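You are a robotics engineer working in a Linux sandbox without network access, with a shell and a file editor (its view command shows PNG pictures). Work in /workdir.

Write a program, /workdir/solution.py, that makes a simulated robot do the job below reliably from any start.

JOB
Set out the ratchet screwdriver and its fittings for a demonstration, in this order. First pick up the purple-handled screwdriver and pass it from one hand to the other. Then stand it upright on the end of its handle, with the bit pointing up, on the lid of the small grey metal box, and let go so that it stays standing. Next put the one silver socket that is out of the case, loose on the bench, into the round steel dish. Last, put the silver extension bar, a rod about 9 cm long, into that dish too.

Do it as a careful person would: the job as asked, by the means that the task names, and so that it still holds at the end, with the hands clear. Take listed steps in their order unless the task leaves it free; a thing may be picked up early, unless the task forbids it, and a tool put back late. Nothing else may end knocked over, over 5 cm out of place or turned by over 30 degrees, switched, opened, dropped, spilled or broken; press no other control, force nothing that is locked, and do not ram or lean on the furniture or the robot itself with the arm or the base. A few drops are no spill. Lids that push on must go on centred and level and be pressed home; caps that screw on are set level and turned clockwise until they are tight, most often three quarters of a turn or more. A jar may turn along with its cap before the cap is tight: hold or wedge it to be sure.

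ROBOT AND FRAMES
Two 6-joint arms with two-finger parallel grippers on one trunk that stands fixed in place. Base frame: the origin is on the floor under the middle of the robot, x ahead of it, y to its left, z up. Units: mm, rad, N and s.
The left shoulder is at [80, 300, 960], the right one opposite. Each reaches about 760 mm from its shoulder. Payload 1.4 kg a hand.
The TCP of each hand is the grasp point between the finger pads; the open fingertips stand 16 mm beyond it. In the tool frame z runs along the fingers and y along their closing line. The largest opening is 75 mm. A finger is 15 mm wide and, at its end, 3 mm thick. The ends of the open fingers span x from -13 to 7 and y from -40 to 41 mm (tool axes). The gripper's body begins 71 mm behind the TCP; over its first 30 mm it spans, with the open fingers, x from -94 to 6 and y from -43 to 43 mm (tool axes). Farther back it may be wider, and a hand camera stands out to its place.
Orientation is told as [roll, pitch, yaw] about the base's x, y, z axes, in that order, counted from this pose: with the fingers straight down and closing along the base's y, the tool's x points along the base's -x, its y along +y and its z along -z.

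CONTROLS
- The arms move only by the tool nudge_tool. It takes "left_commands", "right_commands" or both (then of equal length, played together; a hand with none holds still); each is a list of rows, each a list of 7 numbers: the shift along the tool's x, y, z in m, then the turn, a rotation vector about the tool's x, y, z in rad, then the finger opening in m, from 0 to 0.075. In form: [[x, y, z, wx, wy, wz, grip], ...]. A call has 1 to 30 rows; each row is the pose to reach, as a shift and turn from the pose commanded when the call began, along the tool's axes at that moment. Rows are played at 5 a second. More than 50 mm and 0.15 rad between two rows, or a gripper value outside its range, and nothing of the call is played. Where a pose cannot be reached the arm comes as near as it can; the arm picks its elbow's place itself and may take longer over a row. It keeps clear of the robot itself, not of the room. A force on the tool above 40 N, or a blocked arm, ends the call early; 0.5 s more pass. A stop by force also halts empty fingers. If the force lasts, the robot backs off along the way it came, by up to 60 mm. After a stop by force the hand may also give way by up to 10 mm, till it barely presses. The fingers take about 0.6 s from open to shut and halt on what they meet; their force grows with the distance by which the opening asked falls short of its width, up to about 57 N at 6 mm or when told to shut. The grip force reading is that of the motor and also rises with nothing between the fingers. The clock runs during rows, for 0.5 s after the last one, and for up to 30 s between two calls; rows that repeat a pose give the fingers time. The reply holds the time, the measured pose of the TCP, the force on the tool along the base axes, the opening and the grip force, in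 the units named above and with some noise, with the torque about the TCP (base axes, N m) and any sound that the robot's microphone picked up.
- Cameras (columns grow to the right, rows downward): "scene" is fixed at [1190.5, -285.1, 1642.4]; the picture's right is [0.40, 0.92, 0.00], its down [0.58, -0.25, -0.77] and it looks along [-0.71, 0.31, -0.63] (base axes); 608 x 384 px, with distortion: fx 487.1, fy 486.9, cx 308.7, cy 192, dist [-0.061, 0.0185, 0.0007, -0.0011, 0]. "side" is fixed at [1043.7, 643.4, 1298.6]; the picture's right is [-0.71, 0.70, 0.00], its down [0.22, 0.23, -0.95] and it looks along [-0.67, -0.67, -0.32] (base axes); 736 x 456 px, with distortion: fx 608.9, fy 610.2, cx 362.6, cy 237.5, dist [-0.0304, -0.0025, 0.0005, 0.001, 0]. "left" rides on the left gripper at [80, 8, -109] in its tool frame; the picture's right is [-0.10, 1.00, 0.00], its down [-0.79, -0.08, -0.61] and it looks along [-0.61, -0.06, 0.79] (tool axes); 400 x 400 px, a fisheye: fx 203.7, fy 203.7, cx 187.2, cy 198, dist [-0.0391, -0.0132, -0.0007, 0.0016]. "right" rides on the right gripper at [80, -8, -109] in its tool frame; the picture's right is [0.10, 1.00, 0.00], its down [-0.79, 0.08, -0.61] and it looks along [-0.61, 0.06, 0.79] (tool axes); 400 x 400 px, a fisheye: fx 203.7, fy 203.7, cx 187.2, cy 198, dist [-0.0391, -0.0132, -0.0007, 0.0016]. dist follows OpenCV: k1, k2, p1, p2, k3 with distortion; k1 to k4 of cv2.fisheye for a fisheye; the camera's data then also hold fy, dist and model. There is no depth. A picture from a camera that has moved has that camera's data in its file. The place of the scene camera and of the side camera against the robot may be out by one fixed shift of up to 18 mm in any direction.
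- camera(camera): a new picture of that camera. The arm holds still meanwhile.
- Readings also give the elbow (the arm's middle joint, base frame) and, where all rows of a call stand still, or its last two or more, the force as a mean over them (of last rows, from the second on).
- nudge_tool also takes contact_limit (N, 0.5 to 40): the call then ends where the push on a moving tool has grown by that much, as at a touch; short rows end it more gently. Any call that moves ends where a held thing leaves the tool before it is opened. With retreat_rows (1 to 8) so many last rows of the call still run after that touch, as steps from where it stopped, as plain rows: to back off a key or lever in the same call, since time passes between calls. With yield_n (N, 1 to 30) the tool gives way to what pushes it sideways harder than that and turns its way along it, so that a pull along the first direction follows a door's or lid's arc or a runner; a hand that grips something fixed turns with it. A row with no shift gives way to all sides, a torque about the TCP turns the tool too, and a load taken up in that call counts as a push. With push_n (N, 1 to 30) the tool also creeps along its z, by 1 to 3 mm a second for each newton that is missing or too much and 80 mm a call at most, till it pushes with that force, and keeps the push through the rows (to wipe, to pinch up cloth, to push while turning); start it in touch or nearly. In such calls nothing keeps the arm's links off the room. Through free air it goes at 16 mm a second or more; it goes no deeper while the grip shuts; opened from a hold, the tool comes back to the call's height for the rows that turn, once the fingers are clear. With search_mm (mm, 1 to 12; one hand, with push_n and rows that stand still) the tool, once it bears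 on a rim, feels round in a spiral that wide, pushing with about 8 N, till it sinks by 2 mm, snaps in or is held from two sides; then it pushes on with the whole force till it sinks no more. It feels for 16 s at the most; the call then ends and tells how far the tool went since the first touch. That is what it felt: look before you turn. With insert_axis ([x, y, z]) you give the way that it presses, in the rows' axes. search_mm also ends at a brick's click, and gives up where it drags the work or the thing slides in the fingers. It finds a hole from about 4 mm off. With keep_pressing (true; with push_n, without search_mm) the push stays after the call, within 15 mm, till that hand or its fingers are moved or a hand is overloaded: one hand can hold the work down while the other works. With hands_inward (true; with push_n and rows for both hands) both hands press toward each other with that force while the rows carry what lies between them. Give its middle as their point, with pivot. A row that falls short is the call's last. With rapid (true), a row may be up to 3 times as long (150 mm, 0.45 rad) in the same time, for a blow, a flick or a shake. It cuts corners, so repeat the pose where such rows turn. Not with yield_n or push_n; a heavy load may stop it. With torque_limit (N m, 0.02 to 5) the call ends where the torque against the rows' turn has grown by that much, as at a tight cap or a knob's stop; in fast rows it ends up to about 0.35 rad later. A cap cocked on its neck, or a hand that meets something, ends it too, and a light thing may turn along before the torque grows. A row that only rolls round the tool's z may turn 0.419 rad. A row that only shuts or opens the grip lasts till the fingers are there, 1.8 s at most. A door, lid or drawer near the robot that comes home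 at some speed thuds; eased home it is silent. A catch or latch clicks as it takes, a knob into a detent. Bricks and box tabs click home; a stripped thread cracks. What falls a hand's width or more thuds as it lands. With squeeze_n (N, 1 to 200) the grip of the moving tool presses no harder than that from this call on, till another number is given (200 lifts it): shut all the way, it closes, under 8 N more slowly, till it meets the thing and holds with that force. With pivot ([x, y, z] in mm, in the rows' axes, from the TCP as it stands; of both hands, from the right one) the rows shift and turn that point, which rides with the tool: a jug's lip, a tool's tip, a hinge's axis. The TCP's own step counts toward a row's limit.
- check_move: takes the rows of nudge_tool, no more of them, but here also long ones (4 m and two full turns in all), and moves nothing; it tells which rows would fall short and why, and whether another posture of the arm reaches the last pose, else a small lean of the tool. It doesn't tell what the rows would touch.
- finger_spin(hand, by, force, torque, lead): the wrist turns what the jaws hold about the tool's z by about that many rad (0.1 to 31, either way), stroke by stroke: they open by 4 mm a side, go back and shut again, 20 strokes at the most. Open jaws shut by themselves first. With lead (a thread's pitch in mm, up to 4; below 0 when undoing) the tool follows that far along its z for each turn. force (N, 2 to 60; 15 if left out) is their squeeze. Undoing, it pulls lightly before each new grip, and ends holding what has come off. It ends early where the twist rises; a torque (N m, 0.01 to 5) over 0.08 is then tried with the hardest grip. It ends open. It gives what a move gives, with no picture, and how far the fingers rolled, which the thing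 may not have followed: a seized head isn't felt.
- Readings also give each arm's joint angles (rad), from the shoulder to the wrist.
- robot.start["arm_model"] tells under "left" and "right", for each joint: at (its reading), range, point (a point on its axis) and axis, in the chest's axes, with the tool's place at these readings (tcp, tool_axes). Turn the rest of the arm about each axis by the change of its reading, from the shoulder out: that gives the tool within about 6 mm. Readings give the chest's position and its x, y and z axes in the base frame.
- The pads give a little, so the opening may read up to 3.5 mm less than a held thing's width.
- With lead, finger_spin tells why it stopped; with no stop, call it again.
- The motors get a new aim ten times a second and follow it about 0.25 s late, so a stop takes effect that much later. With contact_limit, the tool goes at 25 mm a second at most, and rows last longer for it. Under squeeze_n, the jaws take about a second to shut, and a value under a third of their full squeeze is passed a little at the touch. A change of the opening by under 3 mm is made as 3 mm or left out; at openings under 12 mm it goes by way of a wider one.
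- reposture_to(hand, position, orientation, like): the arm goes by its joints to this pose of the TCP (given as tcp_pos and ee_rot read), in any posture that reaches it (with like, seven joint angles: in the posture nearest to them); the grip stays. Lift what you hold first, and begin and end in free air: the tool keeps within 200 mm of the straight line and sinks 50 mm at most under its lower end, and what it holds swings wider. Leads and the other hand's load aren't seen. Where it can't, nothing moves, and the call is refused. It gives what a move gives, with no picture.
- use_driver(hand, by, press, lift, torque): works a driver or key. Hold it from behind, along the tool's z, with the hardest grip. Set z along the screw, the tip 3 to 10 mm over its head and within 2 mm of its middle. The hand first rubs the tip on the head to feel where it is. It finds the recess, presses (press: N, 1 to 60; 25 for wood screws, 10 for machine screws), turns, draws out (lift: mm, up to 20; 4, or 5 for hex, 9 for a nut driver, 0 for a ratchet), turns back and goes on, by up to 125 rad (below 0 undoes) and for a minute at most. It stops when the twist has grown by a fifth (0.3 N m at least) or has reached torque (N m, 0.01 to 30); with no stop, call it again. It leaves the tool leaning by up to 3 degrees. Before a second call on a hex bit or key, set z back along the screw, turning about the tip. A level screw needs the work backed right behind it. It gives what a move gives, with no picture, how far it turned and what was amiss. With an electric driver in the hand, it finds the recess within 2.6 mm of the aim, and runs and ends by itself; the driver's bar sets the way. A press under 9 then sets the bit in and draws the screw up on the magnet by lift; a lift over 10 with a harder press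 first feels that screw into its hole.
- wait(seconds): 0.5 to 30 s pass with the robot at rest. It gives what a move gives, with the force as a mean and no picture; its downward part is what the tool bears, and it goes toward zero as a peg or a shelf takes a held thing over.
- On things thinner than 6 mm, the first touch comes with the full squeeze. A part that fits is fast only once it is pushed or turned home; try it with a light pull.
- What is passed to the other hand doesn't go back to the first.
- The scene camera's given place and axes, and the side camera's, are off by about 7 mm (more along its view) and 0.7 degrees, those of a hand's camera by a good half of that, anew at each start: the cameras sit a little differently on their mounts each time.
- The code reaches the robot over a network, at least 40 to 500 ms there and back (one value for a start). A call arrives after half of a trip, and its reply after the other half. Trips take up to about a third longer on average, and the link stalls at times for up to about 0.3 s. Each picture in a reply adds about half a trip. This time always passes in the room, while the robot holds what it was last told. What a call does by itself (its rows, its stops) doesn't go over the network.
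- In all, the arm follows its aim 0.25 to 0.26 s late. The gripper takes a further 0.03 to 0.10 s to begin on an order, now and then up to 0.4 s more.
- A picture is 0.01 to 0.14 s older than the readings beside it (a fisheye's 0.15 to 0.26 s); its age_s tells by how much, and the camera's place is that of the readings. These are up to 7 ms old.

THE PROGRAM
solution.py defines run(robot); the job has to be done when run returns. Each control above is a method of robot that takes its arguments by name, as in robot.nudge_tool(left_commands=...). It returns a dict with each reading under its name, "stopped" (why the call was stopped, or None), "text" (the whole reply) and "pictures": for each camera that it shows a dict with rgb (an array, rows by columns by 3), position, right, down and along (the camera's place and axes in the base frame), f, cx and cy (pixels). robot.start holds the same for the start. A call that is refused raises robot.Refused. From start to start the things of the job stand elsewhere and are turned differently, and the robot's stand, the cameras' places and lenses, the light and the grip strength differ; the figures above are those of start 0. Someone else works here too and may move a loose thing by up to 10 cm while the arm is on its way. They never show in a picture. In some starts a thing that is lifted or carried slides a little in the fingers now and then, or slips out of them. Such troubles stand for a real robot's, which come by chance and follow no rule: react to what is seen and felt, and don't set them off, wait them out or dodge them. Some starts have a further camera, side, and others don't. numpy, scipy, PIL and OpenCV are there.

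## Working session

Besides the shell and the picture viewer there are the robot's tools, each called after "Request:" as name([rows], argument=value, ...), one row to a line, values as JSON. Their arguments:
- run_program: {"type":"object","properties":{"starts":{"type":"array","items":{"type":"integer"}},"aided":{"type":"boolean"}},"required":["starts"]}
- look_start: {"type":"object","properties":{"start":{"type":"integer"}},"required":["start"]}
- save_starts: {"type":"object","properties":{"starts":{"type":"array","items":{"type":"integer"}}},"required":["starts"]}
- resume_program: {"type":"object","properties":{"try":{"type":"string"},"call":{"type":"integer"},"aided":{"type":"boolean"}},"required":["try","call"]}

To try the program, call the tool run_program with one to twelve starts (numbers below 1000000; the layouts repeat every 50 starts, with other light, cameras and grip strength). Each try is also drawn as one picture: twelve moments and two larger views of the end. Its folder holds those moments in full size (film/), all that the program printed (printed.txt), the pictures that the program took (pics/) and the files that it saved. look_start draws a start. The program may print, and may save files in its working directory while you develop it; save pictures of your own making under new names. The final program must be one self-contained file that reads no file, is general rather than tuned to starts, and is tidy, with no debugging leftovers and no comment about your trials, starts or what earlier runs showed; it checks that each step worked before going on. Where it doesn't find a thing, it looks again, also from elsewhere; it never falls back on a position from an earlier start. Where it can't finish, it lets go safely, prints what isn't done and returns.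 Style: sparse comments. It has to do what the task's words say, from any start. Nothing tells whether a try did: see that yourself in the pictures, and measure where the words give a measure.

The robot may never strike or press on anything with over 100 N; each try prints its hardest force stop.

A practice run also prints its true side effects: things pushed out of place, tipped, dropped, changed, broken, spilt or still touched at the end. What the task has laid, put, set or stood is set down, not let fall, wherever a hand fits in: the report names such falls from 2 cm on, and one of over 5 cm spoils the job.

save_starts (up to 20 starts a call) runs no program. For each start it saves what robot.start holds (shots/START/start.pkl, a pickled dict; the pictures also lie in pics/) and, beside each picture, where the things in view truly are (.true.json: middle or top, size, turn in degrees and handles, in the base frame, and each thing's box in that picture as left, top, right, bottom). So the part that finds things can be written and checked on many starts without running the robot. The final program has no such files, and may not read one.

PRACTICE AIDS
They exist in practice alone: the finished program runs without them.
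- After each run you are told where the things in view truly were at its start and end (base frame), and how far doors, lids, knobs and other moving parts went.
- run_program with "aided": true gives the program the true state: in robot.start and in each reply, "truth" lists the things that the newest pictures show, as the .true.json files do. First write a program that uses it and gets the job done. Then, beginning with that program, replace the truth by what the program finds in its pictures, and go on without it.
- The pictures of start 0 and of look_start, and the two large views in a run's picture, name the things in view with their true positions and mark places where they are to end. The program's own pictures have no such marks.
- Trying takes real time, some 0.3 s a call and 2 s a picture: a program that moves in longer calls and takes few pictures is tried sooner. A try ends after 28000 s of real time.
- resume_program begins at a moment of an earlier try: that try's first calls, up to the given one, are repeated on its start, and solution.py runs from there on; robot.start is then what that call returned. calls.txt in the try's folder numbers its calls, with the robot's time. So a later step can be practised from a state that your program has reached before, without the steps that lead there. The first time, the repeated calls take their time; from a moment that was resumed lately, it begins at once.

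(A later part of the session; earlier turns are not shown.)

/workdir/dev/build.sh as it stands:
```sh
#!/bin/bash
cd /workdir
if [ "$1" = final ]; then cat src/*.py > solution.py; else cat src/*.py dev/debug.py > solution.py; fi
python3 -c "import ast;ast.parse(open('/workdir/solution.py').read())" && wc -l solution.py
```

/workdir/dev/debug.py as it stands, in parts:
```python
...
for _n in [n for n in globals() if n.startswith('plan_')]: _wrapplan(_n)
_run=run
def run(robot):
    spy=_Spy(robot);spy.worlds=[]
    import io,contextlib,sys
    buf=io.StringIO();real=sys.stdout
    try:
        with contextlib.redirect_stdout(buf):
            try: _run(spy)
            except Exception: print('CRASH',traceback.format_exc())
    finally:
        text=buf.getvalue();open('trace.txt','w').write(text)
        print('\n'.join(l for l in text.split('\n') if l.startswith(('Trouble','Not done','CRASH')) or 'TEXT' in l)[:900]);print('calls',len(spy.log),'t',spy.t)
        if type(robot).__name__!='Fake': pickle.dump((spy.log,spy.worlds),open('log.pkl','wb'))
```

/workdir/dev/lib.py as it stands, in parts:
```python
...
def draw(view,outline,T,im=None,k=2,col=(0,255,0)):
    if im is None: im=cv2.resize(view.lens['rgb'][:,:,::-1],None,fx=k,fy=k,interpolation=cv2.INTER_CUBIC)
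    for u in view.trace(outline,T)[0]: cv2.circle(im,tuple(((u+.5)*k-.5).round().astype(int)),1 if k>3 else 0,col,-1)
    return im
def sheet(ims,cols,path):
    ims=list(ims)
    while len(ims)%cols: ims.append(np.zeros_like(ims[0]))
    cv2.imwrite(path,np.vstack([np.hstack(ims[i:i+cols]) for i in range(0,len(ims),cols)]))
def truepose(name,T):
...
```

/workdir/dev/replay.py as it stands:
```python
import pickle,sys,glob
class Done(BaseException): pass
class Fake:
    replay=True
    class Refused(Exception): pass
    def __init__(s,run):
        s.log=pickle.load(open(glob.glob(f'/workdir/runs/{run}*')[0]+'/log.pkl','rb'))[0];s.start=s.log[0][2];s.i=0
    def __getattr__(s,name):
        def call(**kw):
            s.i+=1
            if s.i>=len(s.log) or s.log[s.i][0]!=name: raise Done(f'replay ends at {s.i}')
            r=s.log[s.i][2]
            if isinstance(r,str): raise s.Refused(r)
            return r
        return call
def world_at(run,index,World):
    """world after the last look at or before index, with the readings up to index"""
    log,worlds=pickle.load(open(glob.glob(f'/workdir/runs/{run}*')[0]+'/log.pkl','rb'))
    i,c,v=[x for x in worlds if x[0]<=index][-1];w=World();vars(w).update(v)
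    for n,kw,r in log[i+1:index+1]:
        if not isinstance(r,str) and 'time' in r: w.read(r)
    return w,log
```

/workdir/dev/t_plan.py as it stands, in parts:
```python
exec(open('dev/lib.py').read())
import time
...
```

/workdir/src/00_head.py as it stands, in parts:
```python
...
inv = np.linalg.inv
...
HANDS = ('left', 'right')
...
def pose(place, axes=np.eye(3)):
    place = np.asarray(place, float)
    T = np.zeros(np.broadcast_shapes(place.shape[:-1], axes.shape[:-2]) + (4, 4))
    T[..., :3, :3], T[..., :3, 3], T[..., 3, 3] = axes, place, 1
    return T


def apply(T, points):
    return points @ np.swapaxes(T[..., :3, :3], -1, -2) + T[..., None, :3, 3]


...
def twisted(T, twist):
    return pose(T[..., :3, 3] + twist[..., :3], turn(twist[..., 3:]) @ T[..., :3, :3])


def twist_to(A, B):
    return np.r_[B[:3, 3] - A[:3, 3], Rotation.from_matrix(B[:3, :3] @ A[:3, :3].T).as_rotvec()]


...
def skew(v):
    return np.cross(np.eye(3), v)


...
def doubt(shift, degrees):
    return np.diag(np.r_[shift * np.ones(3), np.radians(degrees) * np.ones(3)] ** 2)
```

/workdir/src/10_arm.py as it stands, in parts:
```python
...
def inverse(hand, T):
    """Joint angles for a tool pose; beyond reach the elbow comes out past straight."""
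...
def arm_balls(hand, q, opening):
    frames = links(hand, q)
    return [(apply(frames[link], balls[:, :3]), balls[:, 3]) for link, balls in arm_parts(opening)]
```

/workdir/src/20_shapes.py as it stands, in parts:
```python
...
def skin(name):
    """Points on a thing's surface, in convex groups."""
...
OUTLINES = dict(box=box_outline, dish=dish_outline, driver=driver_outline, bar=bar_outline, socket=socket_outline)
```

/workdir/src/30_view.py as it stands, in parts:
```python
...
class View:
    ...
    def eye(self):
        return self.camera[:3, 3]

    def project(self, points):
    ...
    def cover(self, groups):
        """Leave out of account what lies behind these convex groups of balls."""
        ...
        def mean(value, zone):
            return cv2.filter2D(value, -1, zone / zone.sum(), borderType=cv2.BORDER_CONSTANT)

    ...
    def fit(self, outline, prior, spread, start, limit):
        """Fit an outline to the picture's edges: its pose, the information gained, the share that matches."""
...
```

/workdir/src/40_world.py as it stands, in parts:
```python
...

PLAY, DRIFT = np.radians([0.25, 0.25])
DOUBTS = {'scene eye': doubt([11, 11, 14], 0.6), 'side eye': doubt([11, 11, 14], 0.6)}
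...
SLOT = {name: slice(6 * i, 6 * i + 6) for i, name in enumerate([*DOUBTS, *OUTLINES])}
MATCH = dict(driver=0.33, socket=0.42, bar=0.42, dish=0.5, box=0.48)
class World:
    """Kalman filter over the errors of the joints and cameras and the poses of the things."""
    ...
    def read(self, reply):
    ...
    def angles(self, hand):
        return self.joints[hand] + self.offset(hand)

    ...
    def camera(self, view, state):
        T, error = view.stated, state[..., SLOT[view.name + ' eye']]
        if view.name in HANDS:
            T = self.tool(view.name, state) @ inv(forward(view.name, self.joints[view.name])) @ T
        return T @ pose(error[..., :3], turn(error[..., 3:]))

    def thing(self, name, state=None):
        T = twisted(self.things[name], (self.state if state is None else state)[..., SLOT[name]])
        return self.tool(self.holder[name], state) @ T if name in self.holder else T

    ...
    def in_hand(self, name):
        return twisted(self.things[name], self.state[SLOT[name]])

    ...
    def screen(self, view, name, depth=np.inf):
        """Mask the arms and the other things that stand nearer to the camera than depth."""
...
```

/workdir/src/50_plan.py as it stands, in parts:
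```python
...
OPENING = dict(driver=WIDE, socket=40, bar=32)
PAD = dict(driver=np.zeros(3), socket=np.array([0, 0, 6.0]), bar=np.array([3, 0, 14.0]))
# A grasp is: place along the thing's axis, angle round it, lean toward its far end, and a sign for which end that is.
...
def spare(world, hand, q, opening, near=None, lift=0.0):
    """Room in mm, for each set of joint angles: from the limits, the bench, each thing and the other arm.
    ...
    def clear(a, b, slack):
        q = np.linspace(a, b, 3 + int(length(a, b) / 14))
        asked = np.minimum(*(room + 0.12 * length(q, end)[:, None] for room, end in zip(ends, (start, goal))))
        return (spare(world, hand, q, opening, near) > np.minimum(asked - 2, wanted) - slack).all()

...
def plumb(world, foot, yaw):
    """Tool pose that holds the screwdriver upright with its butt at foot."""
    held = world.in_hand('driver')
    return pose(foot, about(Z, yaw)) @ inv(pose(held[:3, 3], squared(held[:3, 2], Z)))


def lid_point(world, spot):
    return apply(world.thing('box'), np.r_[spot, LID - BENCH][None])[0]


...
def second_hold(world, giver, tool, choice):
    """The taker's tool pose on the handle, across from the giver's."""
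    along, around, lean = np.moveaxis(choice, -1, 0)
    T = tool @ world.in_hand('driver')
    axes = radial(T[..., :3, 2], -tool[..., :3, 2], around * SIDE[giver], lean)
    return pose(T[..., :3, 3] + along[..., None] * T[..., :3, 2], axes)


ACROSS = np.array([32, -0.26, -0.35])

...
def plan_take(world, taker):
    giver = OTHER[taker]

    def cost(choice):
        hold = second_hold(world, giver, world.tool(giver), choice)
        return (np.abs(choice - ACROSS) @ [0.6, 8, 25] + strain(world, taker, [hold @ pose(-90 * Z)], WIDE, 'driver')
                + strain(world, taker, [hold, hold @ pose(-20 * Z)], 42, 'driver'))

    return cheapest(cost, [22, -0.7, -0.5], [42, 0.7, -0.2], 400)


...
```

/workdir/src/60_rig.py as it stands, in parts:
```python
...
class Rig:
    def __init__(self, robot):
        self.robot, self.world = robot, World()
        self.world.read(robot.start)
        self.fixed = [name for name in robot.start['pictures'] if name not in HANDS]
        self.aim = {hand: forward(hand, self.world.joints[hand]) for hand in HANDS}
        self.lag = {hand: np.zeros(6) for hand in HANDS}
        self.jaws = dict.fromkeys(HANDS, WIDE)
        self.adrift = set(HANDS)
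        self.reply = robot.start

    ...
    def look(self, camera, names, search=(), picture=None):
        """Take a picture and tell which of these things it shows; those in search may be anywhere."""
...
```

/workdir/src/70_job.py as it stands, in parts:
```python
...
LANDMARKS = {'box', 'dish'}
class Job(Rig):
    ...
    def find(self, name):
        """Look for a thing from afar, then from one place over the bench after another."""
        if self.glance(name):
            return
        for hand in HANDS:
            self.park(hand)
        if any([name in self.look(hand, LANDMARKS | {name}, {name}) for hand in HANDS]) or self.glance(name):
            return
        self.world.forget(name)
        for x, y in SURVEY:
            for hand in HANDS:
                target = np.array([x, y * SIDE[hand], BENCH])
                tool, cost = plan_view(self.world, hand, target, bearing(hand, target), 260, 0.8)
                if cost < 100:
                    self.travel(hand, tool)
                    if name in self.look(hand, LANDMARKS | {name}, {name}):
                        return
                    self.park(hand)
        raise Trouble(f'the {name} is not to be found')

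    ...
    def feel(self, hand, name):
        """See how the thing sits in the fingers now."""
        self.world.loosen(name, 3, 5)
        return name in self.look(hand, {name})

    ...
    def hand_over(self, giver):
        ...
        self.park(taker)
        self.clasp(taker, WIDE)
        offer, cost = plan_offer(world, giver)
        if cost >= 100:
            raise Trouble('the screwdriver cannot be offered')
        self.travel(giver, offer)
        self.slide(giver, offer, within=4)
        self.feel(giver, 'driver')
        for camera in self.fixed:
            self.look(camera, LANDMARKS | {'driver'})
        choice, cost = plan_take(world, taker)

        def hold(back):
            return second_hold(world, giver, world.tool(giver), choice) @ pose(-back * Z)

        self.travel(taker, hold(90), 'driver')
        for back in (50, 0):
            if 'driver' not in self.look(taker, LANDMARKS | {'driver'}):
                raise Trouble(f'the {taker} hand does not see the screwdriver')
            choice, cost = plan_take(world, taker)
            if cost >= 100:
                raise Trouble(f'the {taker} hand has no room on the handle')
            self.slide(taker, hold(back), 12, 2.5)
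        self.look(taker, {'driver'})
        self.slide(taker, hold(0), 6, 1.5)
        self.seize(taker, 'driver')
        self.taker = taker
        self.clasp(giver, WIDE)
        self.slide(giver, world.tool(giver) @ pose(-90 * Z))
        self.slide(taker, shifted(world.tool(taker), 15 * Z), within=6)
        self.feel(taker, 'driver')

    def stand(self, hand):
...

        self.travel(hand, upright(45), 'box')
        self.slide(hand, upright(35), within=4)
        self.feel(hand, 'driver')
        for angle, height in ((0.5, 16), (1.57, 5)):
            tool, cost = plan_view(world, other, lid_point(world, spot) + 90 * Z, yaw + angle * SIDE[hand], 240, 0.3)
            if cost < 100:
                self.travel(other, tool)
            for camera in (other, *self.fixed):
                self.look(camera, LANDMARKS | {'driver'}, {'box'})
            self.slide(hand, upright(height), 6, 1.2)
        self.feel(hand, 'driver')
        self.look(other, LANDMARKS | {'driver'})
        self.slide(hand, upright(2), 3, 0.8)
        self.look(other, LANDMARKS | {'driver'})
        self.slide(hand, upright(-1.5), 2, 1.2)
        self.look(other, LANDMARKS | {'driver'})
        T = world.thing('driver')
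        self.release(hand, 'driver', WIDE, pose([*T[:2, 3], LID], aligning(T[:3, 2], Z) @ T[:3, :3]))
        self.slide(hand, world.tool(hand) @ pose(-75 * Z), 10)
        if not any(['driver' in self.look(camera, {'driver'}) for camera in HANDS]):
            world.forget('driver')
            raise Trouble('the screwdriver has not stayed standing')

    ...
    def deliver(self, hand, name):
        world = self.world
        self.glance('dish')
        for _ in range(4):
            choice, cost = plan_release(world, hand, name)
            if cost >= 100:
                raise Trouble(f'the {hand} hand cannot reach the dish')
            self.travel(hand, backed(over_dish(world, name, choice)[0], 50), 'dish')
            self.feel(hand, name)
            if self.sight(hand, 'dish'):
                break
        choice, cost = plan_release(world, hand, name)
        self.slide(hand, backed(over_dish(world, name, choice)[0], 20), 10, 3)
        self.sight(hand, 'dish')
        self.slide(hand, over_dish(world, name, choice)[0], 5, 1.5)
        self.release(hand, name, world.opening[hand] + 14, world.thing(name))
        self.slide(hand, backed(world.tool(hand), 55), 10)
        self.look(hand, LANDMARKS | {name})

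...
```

```bash
cd /workdir; cut -c1-230 runs/008_start4/trace.txt | head -90
```

```text
[0 t0] begin
 o 0 scene | box 0.66 [-18.2  -9.6  -0. ] | dish 0.74 [-17.9  -9.8   0. ] | driver 0.55 [-23.2 -13.6  -0.1] | bar 0.59 [-21.7  -9.6  -0.2] | socket 0.60 [-19.1 -11.2  -0. ] 3.0s
 o 0 right 0.1s
 o 0 left 0.0s
 o 0 side | box 0.63 [-16.6  -6.6  -0. ] | dish 0.74 [-16.8  -5.1   0.1] | driver 0.34 [-15.6  -7.6   0.1] | bar 0.52 [-16.   -7.   -0.1] | socket 0.57 [-15.4  -7.3  -0.4] 1.2s
 . slide left x1 to [ 299.  299. 1015.] err [-0.8 -0.2 -3.8] [ 0.   0.8 -0.1] lag [ 0.1 -0.4 -0.5  0.2  0.  -0. ] w 74.9 F [-0.  0. -2.]
 . slide right x1 to [ 295. -298. 1015.] err [-0.6 -0.2 -4.4] [-0.   0.5 -0.1] lag [ 0.1 -0.2 -0.9  0.6 -0.  -0.1] w 74.9 F [ 1.  1. -1.]
 . travel left x1 to [ 330.  330. 1090.] err [-0.8 -0.3  3.4] [ 0.2 -0.1  0.5] lag [ 0.3 -0.4  0.2 -0.4  0.5  0.6] w 74.9 F [1. 0. 3.]
 . travel right x1 to [ 330. -330. 1090.] err [-3.   0.8  0.3] [-0.1  0.7 -0.3] lag [-0.2 -0.2 -0.6 -0.3 -0.5 -0.4] w 74.9 F [-1.  0. -2.]
 o 7 left | box 0.64 [-11.2  -5.9   0.1] | dish 0.75 [-12.4  -4.9   0.2] | driver 0.52 [-13.6  -6.1   0.2] | bar 0.83 [-12.6  -5.3  -0.4] | socket 0.70 [-12.5  -6.   -0.4] 1.1s
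 o 8 right | box 0.70 [-4.2  0.6 -0.2] | dish 0.78 [-4.4  1.8  0.1] | driver 0.48 [ 2.3  0.2 -0.3] | bar 0.85 [-4.   1.8 -0.2] | socket 0.74 [-2.9  0.8 -0.1] 1.6s
[8 t18] set_driver
 [8 t18] find driver
  o 9 scene | box 0.65 [-2.8  1.2 -0.1] | dish 0.74 [-2.4  2.6  0.1] | driver 0.54 [ 0.4 -0.1  0.1] 0.3s
  o 10 side | box 0.58 [-2.4  1.  -0.2] | dish 0.75 [-2.   2.3  0.2] | driver 0.38 [-0.  -0.4  0.1] 0.3s
 [10 t18] pick right driver
  . clasp right 75 -> 74.9
  * plan_grasp [75.98  0.    0.26  0.77] 0.6
  . travel right x1 to [ 467. -300.  979.] err [-1.6 -0.8  3.9] [ 0.5 -0.2  0.8] lag [ 0.3  0.5 -0.4 -0.7  0.4  0.5] w 74.9 F [-5.  0. -1.]
  o 13 right | box 0.00 [ 1.5  1.5 -0.3] | dish 0.80 [2.  3.3 0.3] | driver 0.43 [6.  0.1 0.1] 0.4s
  . slide right x2 to [ 476. -299.  961.] err [ 0.9  0.8 -1.9] [-0.2  0.  -0.2] lag [ 0.   0.5  0.1 -0.1 -0.1 -0. ] w 74.9 F [-2.  0. -0.]
  . slide right x1 to [ 477. -299.  945.] err [0.2 0.6 0.1] [0.1 0.1 0.2] lag [-0.   0.3  0.3 -0.3 -0.   0.1] w 74.9 F [ 1. -0.  2.]
  o 17 right | box 0.00 [ 1.6  1.6 -0.3] | dish 0.69 [1.9 3.5 0.3] | driver 0.41 [6.6 0.4 0.1] 0.4s
  . slide right x2 to [ 480. -299.  928.] err [ 0.2  0.  -0.5] [-0.2 -0.  -0.1] lag [-0.   0.4  0.5 -0.5  0.1  0.2] w 74.9 F [ 0. -0.  2.]
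  o 20 right | box 0.00 [ 2.7  1.8 -0.3] | dish 0.58 [3.  3.8 0.3] | driver 0.37 [8.2 0.7 0.1] 0.3s
  . slide right x4 to [ 483. -299.  919.] err [ 0.4 -0.1  3. ] [-0.1 -0.3 -0.1] lag [-0.3  2.   0.6 -0.8 -0.6  0.1] w 74.9 F [-3.  0.  6.]
  [24 t48] seize right driver
   . clasp right 0 -> 28.1
  . slide right x2 to [ 476. -300.  982.] err [ 0.5  0.6 -7.1] [ 0.3  1.  -0.1] lag [-0.  -1.4 -0.8 -0.1 -0.   0.1] w 28.1 F [ 1. -1. -3.]
  o 28 right | driver 0.39 [6.9 0.2 4.8] 0.1s
 [28 t54] hand_over right
  . clasp left 75 -> 74.9
  * plan_offer [ 399.42   11.62 1065.91] 3.9
  . travel right x1 to [ 399.   12. 1066.] err [ 1.9 -1.9  3.3] [-0.1  1.  -0.3] lag [ 0.3 -1.  -0.1 -1.6  0.  -0.5] w 28.1 F [ 3.  0. -1.]
  . slide right x1 to [ 399.   12. 1066.] err [-1.3  0.2  1.6] [-0.2 -0.2  0.3] lag [ 0.2 -0.6 -0.  -2.3  0.3 -0.2] w 28.1 F [ 2.  1. -3.]
  o 32 right | driver 0.00 [12.7  3.3  6.4] tilt[-0.3 11. ] true[-0.4 11.2] z984.5 0.1s
  o 33 scene | box 0.65 [ 2.8  2.  -0.4] | dish 0.74 [3.1 4.  0.4] | driver 0.50 [12.1 -2.   9.1] tilt[-0.1 13.3] true[-0.4 11.1] z983.5 0.1s
  o 34 side | box 0.58 [ 3.2  2.7 -0.3] | dish 0.75 [3.4 4.3 0.4] | driver 0.48 [10.  -2.1  5.5] tilt[ 0.2 13.2] true[ 0.  11.1] z983.5 0.1s
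  * plan_take [31.92 -0.26 -0.25] 6.8
  . travel left x1 to [ 382.   91. 1021.] err [0.9 0.6 5. ] [-0.  -1.3  0.1] lag [-0.1  0.3  0.4 -0.5  0.2 -0.1] w 74.9 F [0. 0. 2.]
  o 36 left | box 0.00 [ 0.6  4.3 -0. ] | dish 0.00 [0.7 7.  0.3] | driver 0.59 [ 6.  -0.5  4.6] tilt[-0.2 13.3] true[ 0.  11.1] z983.5 0.1s
  * plan_take [32.05 -0.26 -0.25] 6.4
  . slide left x3 to [ 383.   53. 1020.] err [ 0.  -0.1 -1.5] [ 0.  -0.1  0.1] lag [-0.1 -0.2 -0.3  0.  -0.3 -0. ] w 74.9 F [-1.  1. -0.]
  o 40 left | box 0.00 [ 0.3  4.5 -0. ] | dish 0.00 [0.4 7.1 0.3] | driver 0.57 [ 5.2 -0.3  4.9] tilt[-0.2 13.2] true[-0.4 11.2] z983.5 0.1s
  * plan_take [31.98 -0.27 -0.25] 6.5
  . slide left x2 to [ 390.    4. 1020.] err [-0.3  0.1 -1.5] [0.  0.1 0.1] lag [-0.1  0.5 -0.7 -0.1  0.  -0.3] w 74.9 F [-3.  1.  0.]
  o 43 left | driver 0.47 [4.4 0.6 4.7] tilt[-0.1 13.1] true[-0.4 11.5] z983.6 0.1s
  . slide left x2 to [ 390.    4. 1019.] err [ 1.3 -0.6  0. ] [-0.   0.1 -0.1] lag [-0.3 -0.3  0.1 -0.1 -0.4  0.1] w 74.9 F [1. 1. 1.]
  [45 t89] seize left driver
   . clasp left 0 -> 32.0
  . clasp right 75 -> 74.5
  . slide right x1 to [ 387.  -80. 1059.] err [-6.2  5.7  4.1] [-0.2 -1.   2.5] lag [-0.1 -0.4  0.6 -1.   0.   0.3] w 74.9 F [ 3.  2. -1.]
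  . slide left x2 to [ 387.    2. 1030.] err [-0.1 -0.1 -2.3] [0.1 0.2 0.2] lag [ 0.  -1.4 -1.1 -1.2  0.3  0. ] w 32.0 F [-0. -0. -4.]
  o 51 left | driver 0.00 [5.8 1.  5.4] tilt[ 1.2 12.6] true[ 1.1 10.8] z991.5 0.0s
 [51 t99] stand left
  . travel right x1 to [ 330. -330. 1090.] err [ 3.5  0.8 -2.9] [ 0.6 -0.4 -0.5] lag [-0.1 -0.4 -0.4  0.5  0.4 -0.5] w 74.9 F [ 1.  1. -2.]
  o 53 scene | box 0.66 [ 0.3  4.8 -0. ] | dish 0.75 [0.4 7.4 0.4] 0.3s
  o 54 side | box 0.61 [ 0.2  4.7 -0. ] | dish 0.75 [0.3 7.3 0.4] 0.3s
  * plan_spot 26 -10
  * plan_stand [-0.62] 168.3
Trouble: the screwdriver cannot be brought to the box.
[54 t106] recover
 . clasp right 75 -> 74.9
[55 t121] set_driver
 [55 t121] stand left
  o 56 scene | box 0.66 [ 0.4  4.7 -0. ] | dish 0.73 [0.4 7.3 0.4] 0.3s
  o 57 side | box 0.62 [ 0.3  4.7 -0. ] | dish 0.75 [0.3 7.2 0.4] 0.3s
  * plan_spot -26 10
  * plan_stand [-0.78] 170.9
Trouble: the screwdriver cannot be brought to the box.
[57 t121] recover
 . clasp right 75 -> 74.9
[58 t137] set_driver
 [58 t137] stand left
  o 59 scene | box 0.66 [ 0.4  4.7 -0. ] | dish 0.74 [0.5 7.2 0.4] 0.3s
  o 60 side | box 0.62 [ 0.4  4.7 -0. ] | dish 0.74 [0.4 7.1 0.4] 0.3s
  * plan_spot -26 10
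  * plan_stand [-0.78] 170.9
Trouble: the screwdriver cannot be brought to the box.
[60 t137] recover
 . clasp right 75 -> 74.9
[61 t152] set_driver
 [61 t152] stand left
  o 62 scene | box 0.66 [ 0.5  4.7 -0. ] | dish 0.73 [0.4 7.2 0.4] 0.3s
  o 63 side | box 0.63 [ 0.4  4.7 -0. ] | dish 0.76 [0.4 7.1 0.4] 0.3s
  * plan_spot -26 10
  * plan_stand [-0.78] 171.0
Trouble: the screwdriver cannot be brought to the box.
[63 t152] recover
 . clasp right 75 -> 74.9
```

```bash
cd /workdir; cat > dev/show.py <<'E'
# usage: show.py RUN idx[,idx..] [k]  -> overlay of estimate (green) on logged pictures
exec(open('dev/lib.py').read())
import replay,pickle
run=sys.argv[1];idx=list(map(int,sys.argv[2].split(',')));k=float(sys.argv[3]) if len(sys.argv)>3 else 1.5
log,worlds=pickle.load(open(glob.glob(f'/workdir/runs/{run}*')[0]+'/log.pkl','rb'));ims=[]
for i in idx:
    j,c,v=[x for x in worlds if x[0]==i][-1];w=World();vars(w).update(v)
    view=View(c,log[i][2]['pictures'][c]);im=None
    for n in w.things:
        w.screen(view,n,np.linalg.norm(w.thing(n)[:3,3]-view.eye));im=draw(view,OUTLINES[n],w.thing(n),im,k)
    if c in HANDS and w.opening[c]>74:
        view.cover([]);im=draw(view,fingers_outline,w.tool(c),im,k,(0,0,255))
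    cv2.putText(im,f'{i} {c}',(5,18),0,.6,(0,255,255),1)
    H=int(400*k);im=cv2.resize(im,(H,int(im.shape[0]*H/im.shape[1])),interpolation=cv2.INTER_AREA) if c not in HANDS else im
    ims.append(np.vstack([im,np.zeros((H-im.shape[0],H,3),np.uint8)]))
sheet(ims,min(len(ims),int(sys.argv[4]) if len(sys.argv)>4 else 2),'/tmp/show.png')
E
python3 dev/show.py 008 13,20,32,51 1.5; python3 - <<'E'
exec(open('dev/lib.py').read())
import replay
w,log=replay.world_at('008',54,World)
print(w.in_hand('driver'))
for h in HANDS: print(h,np.degrees(w.state[SLOT[h]]),np.degrees(np.sqrt(np.diag(w.spread)[SLOT[h]])),w.state[SLOT[h+' eye']][:3],np.degrees(w.state[SLOT[h+' eye']][3:]),np.sqrt(np.diag(w.spread)[SLOT[h+' eye']])[:3])
for spot in((0,0),(26,-10),(-26,10)):
  for yaw in(-.8,-.35,0):
    tool=plumb(w,lid_point(w,spot),yaw);q=inverse('left',tool)
    print(spot,yaw,q,spare(w,'left',q[None],75,'box',12))
E
```

```text
[[ 0.23  0.06 -0.97 31.19]
 [ 0.26 -0.96  0.    0.  ]
 [-0.94 -0.26 -0.24  6.71]
 [ 0.    0.    0.    1.  ]]
left [ 1.62  1.65 -2.2   3.71  0.64 -0.87] [0.33 0.49 0.52 0.6  0.46 0.44] [3.52 1.59 3.87] [-0.03  0.01  0.6 ] [0.58 0.4  0.56]
right [-0.34 -1.74  0.92 -1.4  -1.85  2.02] [0.38 0.48 0.63 0.66 0.47 0.41] [1.58 1.52 2.22] [0.13 0.21 0.21] [0.51 0.39 0.55]
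(0, 0) -0.8 [ 0.04  0.06  2.33 -0.47  0.81  0.26] [[ 40.    -6.01   9.93 182.44 229.3  214.33 456.27]]
(0, 0) -0.35 [-0.16 -0.05  2.49 -0.61  0.19  0.05] [[ 17.24  -6.01   9.94 197.17 224.6  201.54 433.59]]
(0, 0) 0 [-0.34 -0.04  2.47 -0.6  -0.33 -0.09] [[ 19.69  -6.01   9.93 194.48 216.7  196.99 407.09]]
(26, -10) -0.8 [ 0.12  0.1   2.28 -0.42  0.88  0.31] [[ 48.33  -5.91   9.93 182.24 254.54 230.95 482.81]]
(26, -10) -0.35 [-0.06 -0.02  2.46 -0.61  0.28  0.07] [[ 21.34  -5.91   9.94 197.83 250.57 219.4  460.21]]
(26, -10) 0 [-0.24 -0.03  2.46 -0.61 -0.24 -0.06] [[ 20.57  -5.91   9.93 188.31 239.48 216.13 434.44]]
(-26, 10) -0.8 [-0.05  0.03  2.38 -0.51  0.73  0.22] [[ 33.26  -6.12   9.93 185.56 204.66 200.16 429.89]]
(-26, 10) -0.35 [-0.25 -0.07  2.5  -0.62  0.09  0.02] [[ 14.71  -6.12   9.94 199.03 199.12 186.09 407.13]]
(-26, 10) 0 [-0.44 -0.04  2.46 -0.59 -0.42 -0.11] [[ 20.4   -6.12   9.93 203.25 195.09 180.07 379.88]]
```

View /tmp/show.png

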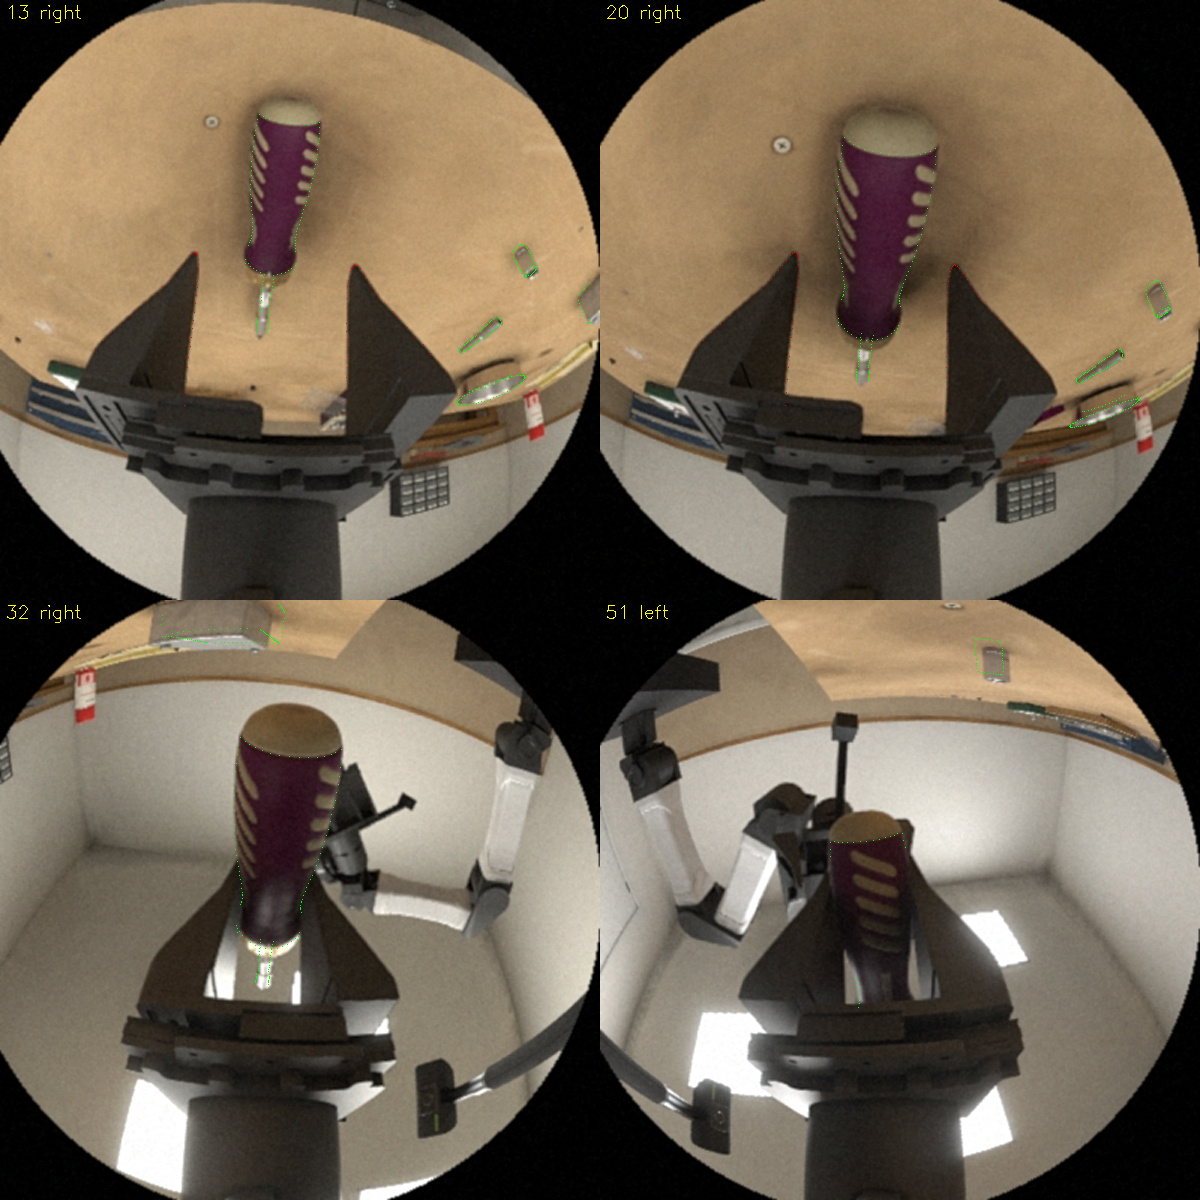

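```bash
cd /workdir; cat > dev/camerr.py <<'E'
# true camera pose from true things (joint fit) vs the EKF's
exec(open('dev/lib.py').read())
import pickle
def joint_fit(view,w,TT,start):
    C=start.copy()
    for lim in(14,6,4):
        H=np.diag([1/20**2]*3+[1/.05**2]*3);g=H@twist_to(C,start);ms={}
        for n,T in TT.items():
            view.cover([(c,r+2) for h in HANDS for c,r in arm_balls(h,w.angles(h),w.opening[h]) if h==view.name or np.linalg.norm(c-C[:3,3],axis=1).min()<np.linalg.norm(T[:3,3]-C[:3,3])]);view.camera=C
            U,I,m=view.fit(OUTLINES[n],T,doubt(lim*.6,lim*.15),T,lim)
            ms[n]=round(m,2)
            if m<MATCH[n]: continue
            J=-np.eye(6);J[:3,3:]=skew(T[:3,3]-C[:3,3])
            t=np.linalg.solve(I+inv(doubt(lim*.6,lim*.15))*1e-3,(I+inv(doubt(lim*.6,lim*.15)))@twist_to(T,U)) if 0 else twist_to(T,U)
            I=inv(inv(I+1e-6*np.eye(6))+doubt(.4,.3))
            H+=J.T@I@J;g+=J.T@I@t
        C=twisted(C,np.linalg.solve(H,g))
    return C,np.sqrt(np.diag(inv(H))),ms
if __name__=='__main__':
    run=sys.argv[1]
    log,worlds=pickle.load(open(glob.glob(f'/workdir/runs/{run}*')[0]+'/log.pkl','rb'))
    static={t['name']:t for t in log[0][2]['truth']}
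    for i,c,v in worlds:
        if len(sys.argv)>2 and str(i) not in sys.argv[2].split(','): continue
        w=World();vars(w).update(v);view=View(c,log[i][2]['pictures'][c]);view.camera=C0=w.camera(view,w.state)
        T={t['name']:t for t in log[i][2]['truth']}
        TT={n:truepose(n,T) for n in OUTLINES if truepose(n,T) is not None}
        if not TT: continue
        C,sd,ms=joint_fit(view,w,TT,C0);e=twist_to(C,C0)
        print(i,c,'est-true',e[:3],np.degrees(e[3:]),'sd',sd[:3].round(1),np.degrees(sd[3:]).round(1),ms)
E
OMP_NUM_THREADS=1 python3 dev/camerr.py 008
```

```text
0 scene est-true [-20.13  -2.13   8.41] [-0.51 -0.43  0.09] sd [2.  2.1 3. ] [0.1 0.2 0.1] {'box': 0.64, 'dish': 0.71, 'driver': 0.55, 'bar': 0.56, 'socket': 0.59}
0 right est-true [-7.53 37.52  0.77] [-0.24  0.3  -3.17] sd [5.4 7.8 3.1] [0.5 0.4 0.3] {'box': 0.0, 'dish': 0.53, 'driver': 0.0, 'bar': 0.31, 'socket': 0.49}
0 left est-true [-4.46  1.13 -4.23] [ 1.02 -2.16 -1.4 ] sd [2.  1.4 1.3] [0.1 0.2 0.2] {'box': 0.81, 'dish': 0.49, 'driver': 0.0, 'bar': 0.49, 'socket': 0.77}
0 side est-true [-16.65  -8.14   4.63] [-0.   -0.29 -0.01] sd [1.7 2.2 1.8] [0.1 0.1 0.1] {'box': 0.62, 'dish': 0.75, 'driver': 0.37, 'bar': 0.52, 'socket': 0.57}
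7 left est-true [-12.05  -2.76  -0.89] [-0.19 -0.04 -0.21] sd [1.2 1.  1.5] [0.1 0.1 0.1] {'box': 0.65, 'dish': 0.76, 'driver': 0.54, 'bar': 0.0, 'socket': 0.69}
8 right est-true [ 3.07 -0.22  0.35] [-0.04  0.19  0.61] sd [1.6 1.  1.5] [0.1 0.2 0.1] {'box': 0.71, 'dish': 0.75, 'driver': 0.47, 'bar': 0.84, 'socket': 0.74}
9 scene est-true [-5.74  8.64  2.25] [-0.2  -0.24  0.37] sd [2.  2.1 3. ] [0.1 0.2 0.1] {'box': 0.63, 'dish': 0.72, 'driver': 0.56, 'bar': 0.57, 'socket': 0.59}
10 side est-true [-1.79  1.75  4.33] [-0.01 -0.3   0.11] sd [1.8 2.2 1.9] [0.1 0.1 0.1] {'box': 0.58, 'dish': 0.75, 'driver': 0.37, 'bar': 0.51, 'socket': 0.58}
13 right est-true [ 6.19 -0.95  4.01] [0.13 0.66 0.54] sd [0.7 0.7 0.8] [0.2 0.2 0.1] {'box': 0.0, 'dish': 0.8, 'driver': 0.44, 'bar': 0.74, 'socket': 0.73}
17 right est-true [ 6.03 -0.62  4.33] [0.17 0.79 0.61] sd [0.6 0.6 0.7] [0.2 0.2 0.1] {'box': 0.0, 'dish': 0.69, 'driver': 0.42, 'bar': 0.82, 'socket': 0.74}
20 right est-true [ 7.42 -0.25  3.72] [0.16 0.71 0.63] sd [0.5 0.6 0.6] [0.2 0.2 0.1] {'box': 0.0, 'dish': 0.59, 'driver': 0.39, 'bar': 0.77, 'socket': 0.83}
28 right est-true [ 7.35 -0.47  4.29] [0.1  0.4  0.55] sd [0.5 0.5 0.7] [0.2 0.2 0.1] {'box': 0.0, 'dish': 0.8, 'driver': 0.4, 'bar': 0.75, 'socket': 0.71}
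32 right est-true [14.92  5.55 -1.08] [ 1.13 -1.58  0.03] sd [4.6 2.2 2.4] [0.4 0.5 0.8] {'box': 0.59, 'dish': 0.0, 'driver': 0.2, 'bar': 0.0, 'socket': 0.0}
33 scene est-true [ 1.4  12.7   1.16] [-0.37 -0.09  0.6 ] sd [2.  2.7 3.2] [0.2 0.2 0.1] {'box': 0.64, 'dish': 0.74, 'driver': 0.5, 'bar': 0.56, 'socket': 0.59}
34 side est-true [5.27 3.3  4.8 ] [-0.15 -0.13  0.06] sd [1.8 2.2 2.2] [0.1 0.1 0.1] {'box': 0.58, 'dish': 0.74, 'driver': 0.64, 'bar': 0.52, 'socket': 0.56}
36 left est-true [6.32 5.35 7.6 ] [ 1.3  -0.28 -0.17] sd [2.7 1.2 1.8] [0.5 0.4 0.6] {'box': 0.0, 'dish': 0.0, 'driver': 0.62, 'bar': 0.32, 'socket': 0.75}
40 left est-true [-0.63  3.52  4.51] [0.41 0.58 1.91] sd [2.3 1.2 1.3] [0.4 0.4 0.6] {'box': 0.0, 'dish': 0.0, 'driver': 0.55, 'bar': 0.0, 'socket': 0.78}
43 left est-true [-3.14 -3.08  8.53] [0.93 1.49 3.32] sd [1.9 1.  1.1] [0.5 0.4 0.6] {'box': 0.0, 'dish': 0.0, 'driver': 0.54, 'bar': 0.0, 'socket': 0.74}
51 left est-true [2.1  3.   2.75] [-0.67 -0.12  1.39] sd [1.5 0.9 1.1] [0.5 0.4 0.6] {'box': 0.0, 'dish': 0.0, 'driver': 0.48, 'bar': 0.0, 'socket': 0.78}
53 scene est-true [-2.49 11.9   0.91] [-0.04 -0.15  0.53] sd [2.  2.7 3.1] [0.2 0.2 0.1] {'box': 0.65, 'dish': 0.74, 'driver': 0.5, 'bar': 0.57, 'socket': 0.59}
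54 side est-true [3.61 5.27 3.72] [-0.   -0.14  0.16] sd [1.7 2.2 2.2] [0.1 0.1 0.1] {'box': 0.61, 'dish': 0.76, 'driver': 0.62, 'bar': 0.53, 'socket': 0.54}
56 scene est-true [-3.12 11.94  0.85] [-0.07 -0.18  0.51] sd [2.  2.7 3.1] [0.2 0.2 0.1] {'box': 0.65, 'dish': 0.74, 'driver': 0.5, 'bar': 0.57, 'socket': 0.6}
57 side est-true [3.1  5.08 3.45] [ 0.03 -0.16  0.15] sd [1.7 2.2 2.2] [0.1 0.1 0.1] {'box': 0.61, 'dish': 0.76, 'driver': 0.63, 'bar': 0.53, 'socket': 0.54}
59 scene est-true [-3.61 11.93  2.67] [-0.08 -0.28  0.48] sd [2.  2.7 3.1] [0.2 0.2 0.1] {'box': 0.64, 'dish': 0.74, 'driver': 0.5, 'bar': 0.57, 'socket': 0.59}
60 side est-true [4.59 6.2  3.65] [-0.03 -0.11  0.24] sd [1.8 2.2 2.2] [0.1 0.1 0.1] {'box': 0.61, 'dish': 0.75, 'driver': 0.58, 'bar': 0.52, 'socket': 0.55}
62 scene est-true [-3.16 11.24  1.11] [-0.05 -0.2   0.47] sd [2.  2.7 3.1] [0.2 0.2 0.1] {'box': 0.65, 'dish': 0.73, 'driver': 0.49, 'bar': 0.57, 'socket': 0.59}
63 side est-true [3.89 5.57 3.35] [ 0.   -0.12  0.19] sd [1.7 2.2 2.2] [0.1 0.1 0.1] {'box': 0.62, 'dish': 0.76, 'driver': 0.59, 'bar': 0.53, 'socket': 0.54}
65 scene est-true [-4.02 11.3   2.84] [-0.05 -0.31  0.47] sd [2.  2.7 3.1] [0.2 0.2 0.1] {'box': 0.64, 'dish': 0.74, 'driver': 0.49, 'bar': 0.57, 'socket': 0.59}
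66 side est-true [3.3  5.03 3.45] [ 0.03 -0.16  0.16] sd [1.7 2.2 2.2] [0.1 0.1 0.1] {'box': 0.62, 'dish': 0.77, 'driver': 0.6, 'bar': 0.53, 'socket': 0.54}
```

```bash
cd /workdir; cat > dev/zoom.py <<'E'
# usage: zoom.py RUN idx,.. NAME [half k] -> crop around the thing; green estimate, red truth
exec(open('dev/lib.py').read())
import pickle
run,name=sys.argv[1],sys.argv[3];idx=list(map(int,sys.argv[2].split(',')));half=int(sys.argv[4]) if len(sys.argv)>4 else 70;k=int(sys.argv[5]) if len(sys.argv)>5 else 4
log,worlds=pickle.load(open(glob.glob(f'/workdir/runs/{run}*')[0]+'/log.pkl','rb'));ims=[]
for i in idx:
    j,c,v=[x for x in worlds if x[0]==i][-1];w=World();vars(w).update(v)
    view=View(c,log[i][2]['pictures'][c]);T=w.thing(name)
    w.screen(view,name,np.linalg.norm(T[:3,3]-view.eye));im=draw(view,OUTLINES[name],T,None,k)
    u=view.project(apply(T,np.vstack(skin(name))).mean(0)[None])[0]
    im=cv2.getRectSubPix(im,(2*half*k,2*half*k),tuple(map(float,u*k)));cv2.putText(im,f'{i} {c}',(5,18),0,.6,(0,255,255),1);ims.append(im)
sheet(ims,min(len(ims),3),'/tmp/show.png')
E
python3 dev/zoom.py 008 33,34,36 driver 70 3; python3 - <<'E'
import pickle
log,worlds=pickle.load(open('/workdir/runs/008_start4/log.pkl','rb'))
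for i in (32,33,34,36):
    print(i,[(t['name'],t['centre'],t.get('tilt'),t.get('axis')) for t in log[i][2]['truth'] if t['name'][:3] in('rat','cro','mag')])
E
```

```text
32 [('ratchet screwdriver', [386.0, 7.0, 1037.0], 11, None), ('ratchet collar', [385.0, 19.0, 1096.0], None, [0.0, 0.2, 0.98]), ('magnetic bit holder', [385.0, 28.0, 1142.0], None, [0.0, 0.2, 0.98]), ('cross-head bit', [385.0, 37.0, 1188.0], 11, None)]
33 [('ratchet screwdriver', [386.0, 7.0, 1036.0], 11, None), ('ratchet collar', [385.0, 19.0, 1096.0], None, [0.0, 0.2, 0.98]), ('magnetic bit holder', [385.0, 28.0, 1142.0], None, [0.0, 0.2, 0.98]), ('cross-head bit', [385.0, 37.0, 1188.0], 11, None)]
34 [('ratchet screwdriver', [385.0, 7.0, 1036.0], 11, None), ('ratchet collar', [385.0, 19.0, 1096.0], None, [0.0, 0.2, 0.98]), ('magnetic bit holder', [385.0, 28.0, 1142.0], None, [0.0, 0.2, 0.98]), ('cross-head bit', [385.0, 37.0, 1188.0], 11, None)]
36 [('ratchet screwdriver', [385.0, 7.0, 1036.0], 11, None), ('ratchet collar', [385.0, 19.0, 1096.0], None, [0.0, 0.2, 0.98]), ('magnetic bit holder', [385.0, 28.0, 1142.0], None, [0.0, 0.2, 0.98]), ('cross-head bit', [385.0, 37.0, 1188.0], 11, None)]
```

View /tmp/show.png

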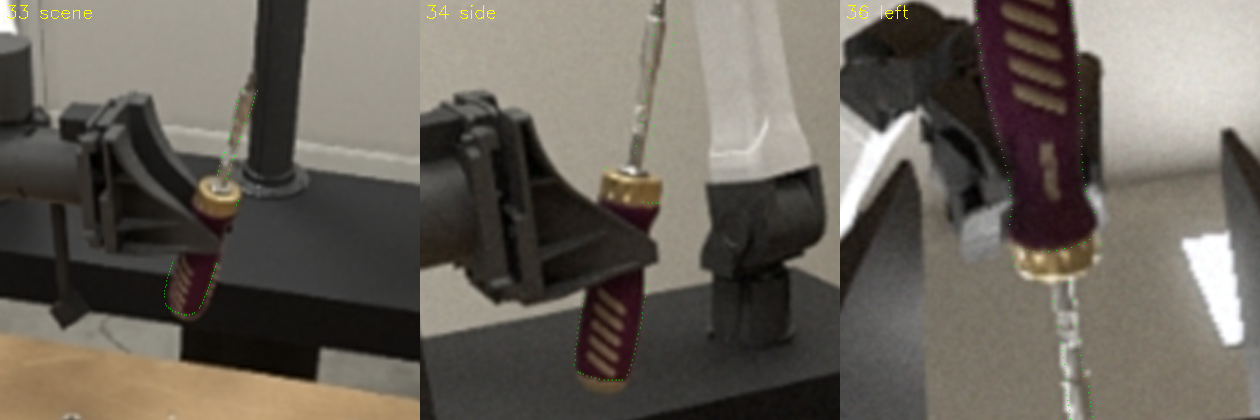

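```bash
cd /workdir; python3 - <<'E'
p='/workdir/src/50_plan.py';s=open(p).read()
s=s.replace("PAD = dict(driver=np.zeros(3),","PAD = dict(driver=np.array([0, 0, 4.0]),")
s=s.replace("""    return pose(T[..., :3, 3] + along[..., None] * T[..., :3, 2], axes)
""","""    return pose(T[..., :3, 3] + along[..., None] * T[..., :3, 2] - axes @ PAD['driver'], axes)
""")
s=s.replace("ACROSS = np.array([32, -0.26, -0.35])","ACROSS = np.array([33, -0.26, -0.36])")
s=s.replace("[22, -0.7, -0.5], [42, 0.7, -0.2], 400)","[31, -0.7, -0.42], [38, 0.7, -0.34], 400)")
open(p,'w').write(s)
p='/workdir/src/70_job.py';s=open(p).read()
s=s.replace("""        for camera in self.fixed:
            self.look(camera, LANDMARKS | {'driver'})
        choice""","""        choice""")
s=s.replace("""            for camera in (other, *self.fixed):
                self.look(camera, LANDMARKS | {'driver'}, {'box'})
""","""            self.look(other, OUTLINES, {'box'})
""")
s=s.replace("self.look(other, LANDMARKS | {'driver'})","self.look(other, OUTLINES)").replace("self.look(taker, LANDMARKS | {'driver'})","self.look(taker, OUTLINES)").replace("self.look(hand, LANDMARKS | {name}, {name})","self.look(hand, OUTLINES, {name})").replace("self.look(hand, LANDMARKS | {name})","self.look(hand, OUTLINES)")
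s=s.replace("return name in self.look(hand, {name})","return name in self.look(hand, OUTLINES)").replace("self.look(taker, {'driver'})","self.look(taker, OUTLINES)").replace("self.look(camera, {'driver'})","self.look(camera, OUTLINES)")
open(p,'w').write(s)
p='/workdir/src/40_world.py';s=open(p).read()
s=s.replace("PLAY, DRIFT = np.radians([0.25, 0.25])","PLAY, DRIFT = np.radians([0.35, 0.4])")
open(p,'w').write(s)
p='/workdir/dev/debug.py';s=open(p).read()
s=s.replace("_run=run\n","""_ops=[];_main=[None];_in=[0]
def _wrapop(name):
    f=getattr(World,name)
    def g(self,*a):
        if _main[0] is None: _main[0]=self
        if self is _main[0] and not _in[0]: _ops.append((name,len(_spy[0].log)-1,[x.name if isinstance(x,View) else None if isinstance(x,dict) else x for x in a]))
        _in[0]+=1
        try: return f(self,*a)
        finally: _in[0]-=1
    setattr(World,name,g)
for _n in('read','calibrate','locate','grip','loosen','put','forget'): _wrapop(_n)
_spy=[None]
_run=run
""").replace("spy.worlds=[]","spy.worlds=[];_spy[0]=spy;_main[0]=None;_ops.clear()").replace("pickle.dump((spy.log,spy.worlds),open('log.pkl','wb'))","pickle.dump((spy.log,spy.worlds),open('log.pkl','wb'));pickle.dump(_ops,open('ops.pkl','wb'))")
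open(p,'w').write(s)
E
dev/build.sh
```

```text
1441 solution.py
```

Request:
run_program(starts=[4], aided=true)

```text
start 4: the program ran to its end; ended at 227 s after 104 calls; force stops 0; side effects: socket is still touched; picture: runs/009_start4/film.png
truly, at the start (base frame, mm): ratchet screwdriver middle [452.0, -300.0, 916.0], turned -90.0 degrees; box cover plate middle [480.0, 200.0, 941.0], turned -90.0 degrees; thirteen millimetre socket middle [475.0, -76.0, 912.0], turned 133.0 degrees; steel parts dish middle [768.0, 136.0, 921.0], turned -175.0 degrees; extension bar middle [624.0, -19.0, 906.0], turned -90.0 degrees; die-cast box middle [480.0, 200.0, 920.0], turned -90.0 degrees; ratchet collar middle [513.0, -300.0, 917.0], turned to -0.0 degrees (shut -24.0, open 24.0); back cover screw middle [508.0, 152.0, 941.0], turned -90.0 degrees; magnetic bit holder middle [560.0, -300.0, 919.0], turned to -0.0 degrees (shut 0.0, open 360.0); cross-head bit middle [606.0, -300.0, 920.0], turned -90.0 degrees
truly, at the end (base frame, mm): ratchet screwdriver middle [472.0, 173.0, 997.0], turned 26.0 degrees; box cover plate middle [480.0, 200.0, 941.0], turned -90.0 degrees; thirteen millimetre socket middle [740.0, 171.0, 962.0], turned 141.0 degrees; steel parts dish middle [768.0, 136.0, 921.0], turned -175.0 degrees; extension bar middle [624.0, -19.0, 906.0], turned -90.0 degrees; back cover screw middle [508.0, 152.0, 941.0], turned -90.0 degrees; purple case lid middle [917.0, 28.0, 909.0], turned to 190.6 degrees (shut 0.0, open 191.0); die-cast box middle [480.0, 200.0, 920.0], turned -90.0 degrees; hex bit middle [824.0, -78.0, 925.0], turned -90.0 degrees; star bit middle [847.0, -78.0, 925.0], turned -90.0 degrees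; ratchet collar middle [472.0, 173.0, 1057.0], turned to -0.0 degrees (shut -24.0, open 24.0); hex bit middle [824.0, -89.0, 925.0], turned -90.0 degrees; ribbed cross-head bit middle [870.0, -78.0, 925.0], turned -90.0 degrees; star bit middle [847.0, -89.0, 925.0], turned -90.0 degrees; hex bit middle [824.0, -100.0, 925.0], turned -90.0 degrees; ribbed cross-head bit middle [870.0, -89.0, 925.0], turned -90.0 degrees
truly, parts that move: ratchet collar turns from -24 (shut) to 24 (open) degrees: -0 at the start, -0 to -0 on the way, -0 at the end; magnetic bit holder turns from 0 (shut) to 360 (open) degrees: -0 at the start, -0 to -0 on the way, 0 at the end; clear bit cover turns from 0 (shut) to 200 (open) degrees: 200 at the start, 200 to 200 on the way, 200 at the end; purple case lid turns from 0 (shut) to 191 (open) degrees: 190.6 at the start, 190.6 to 190.6 on the way, 190.6 at the end
Trouble: the dish is not where it was.
CRASH Traceback (most recent call last):
calls 105 t 227.1
```

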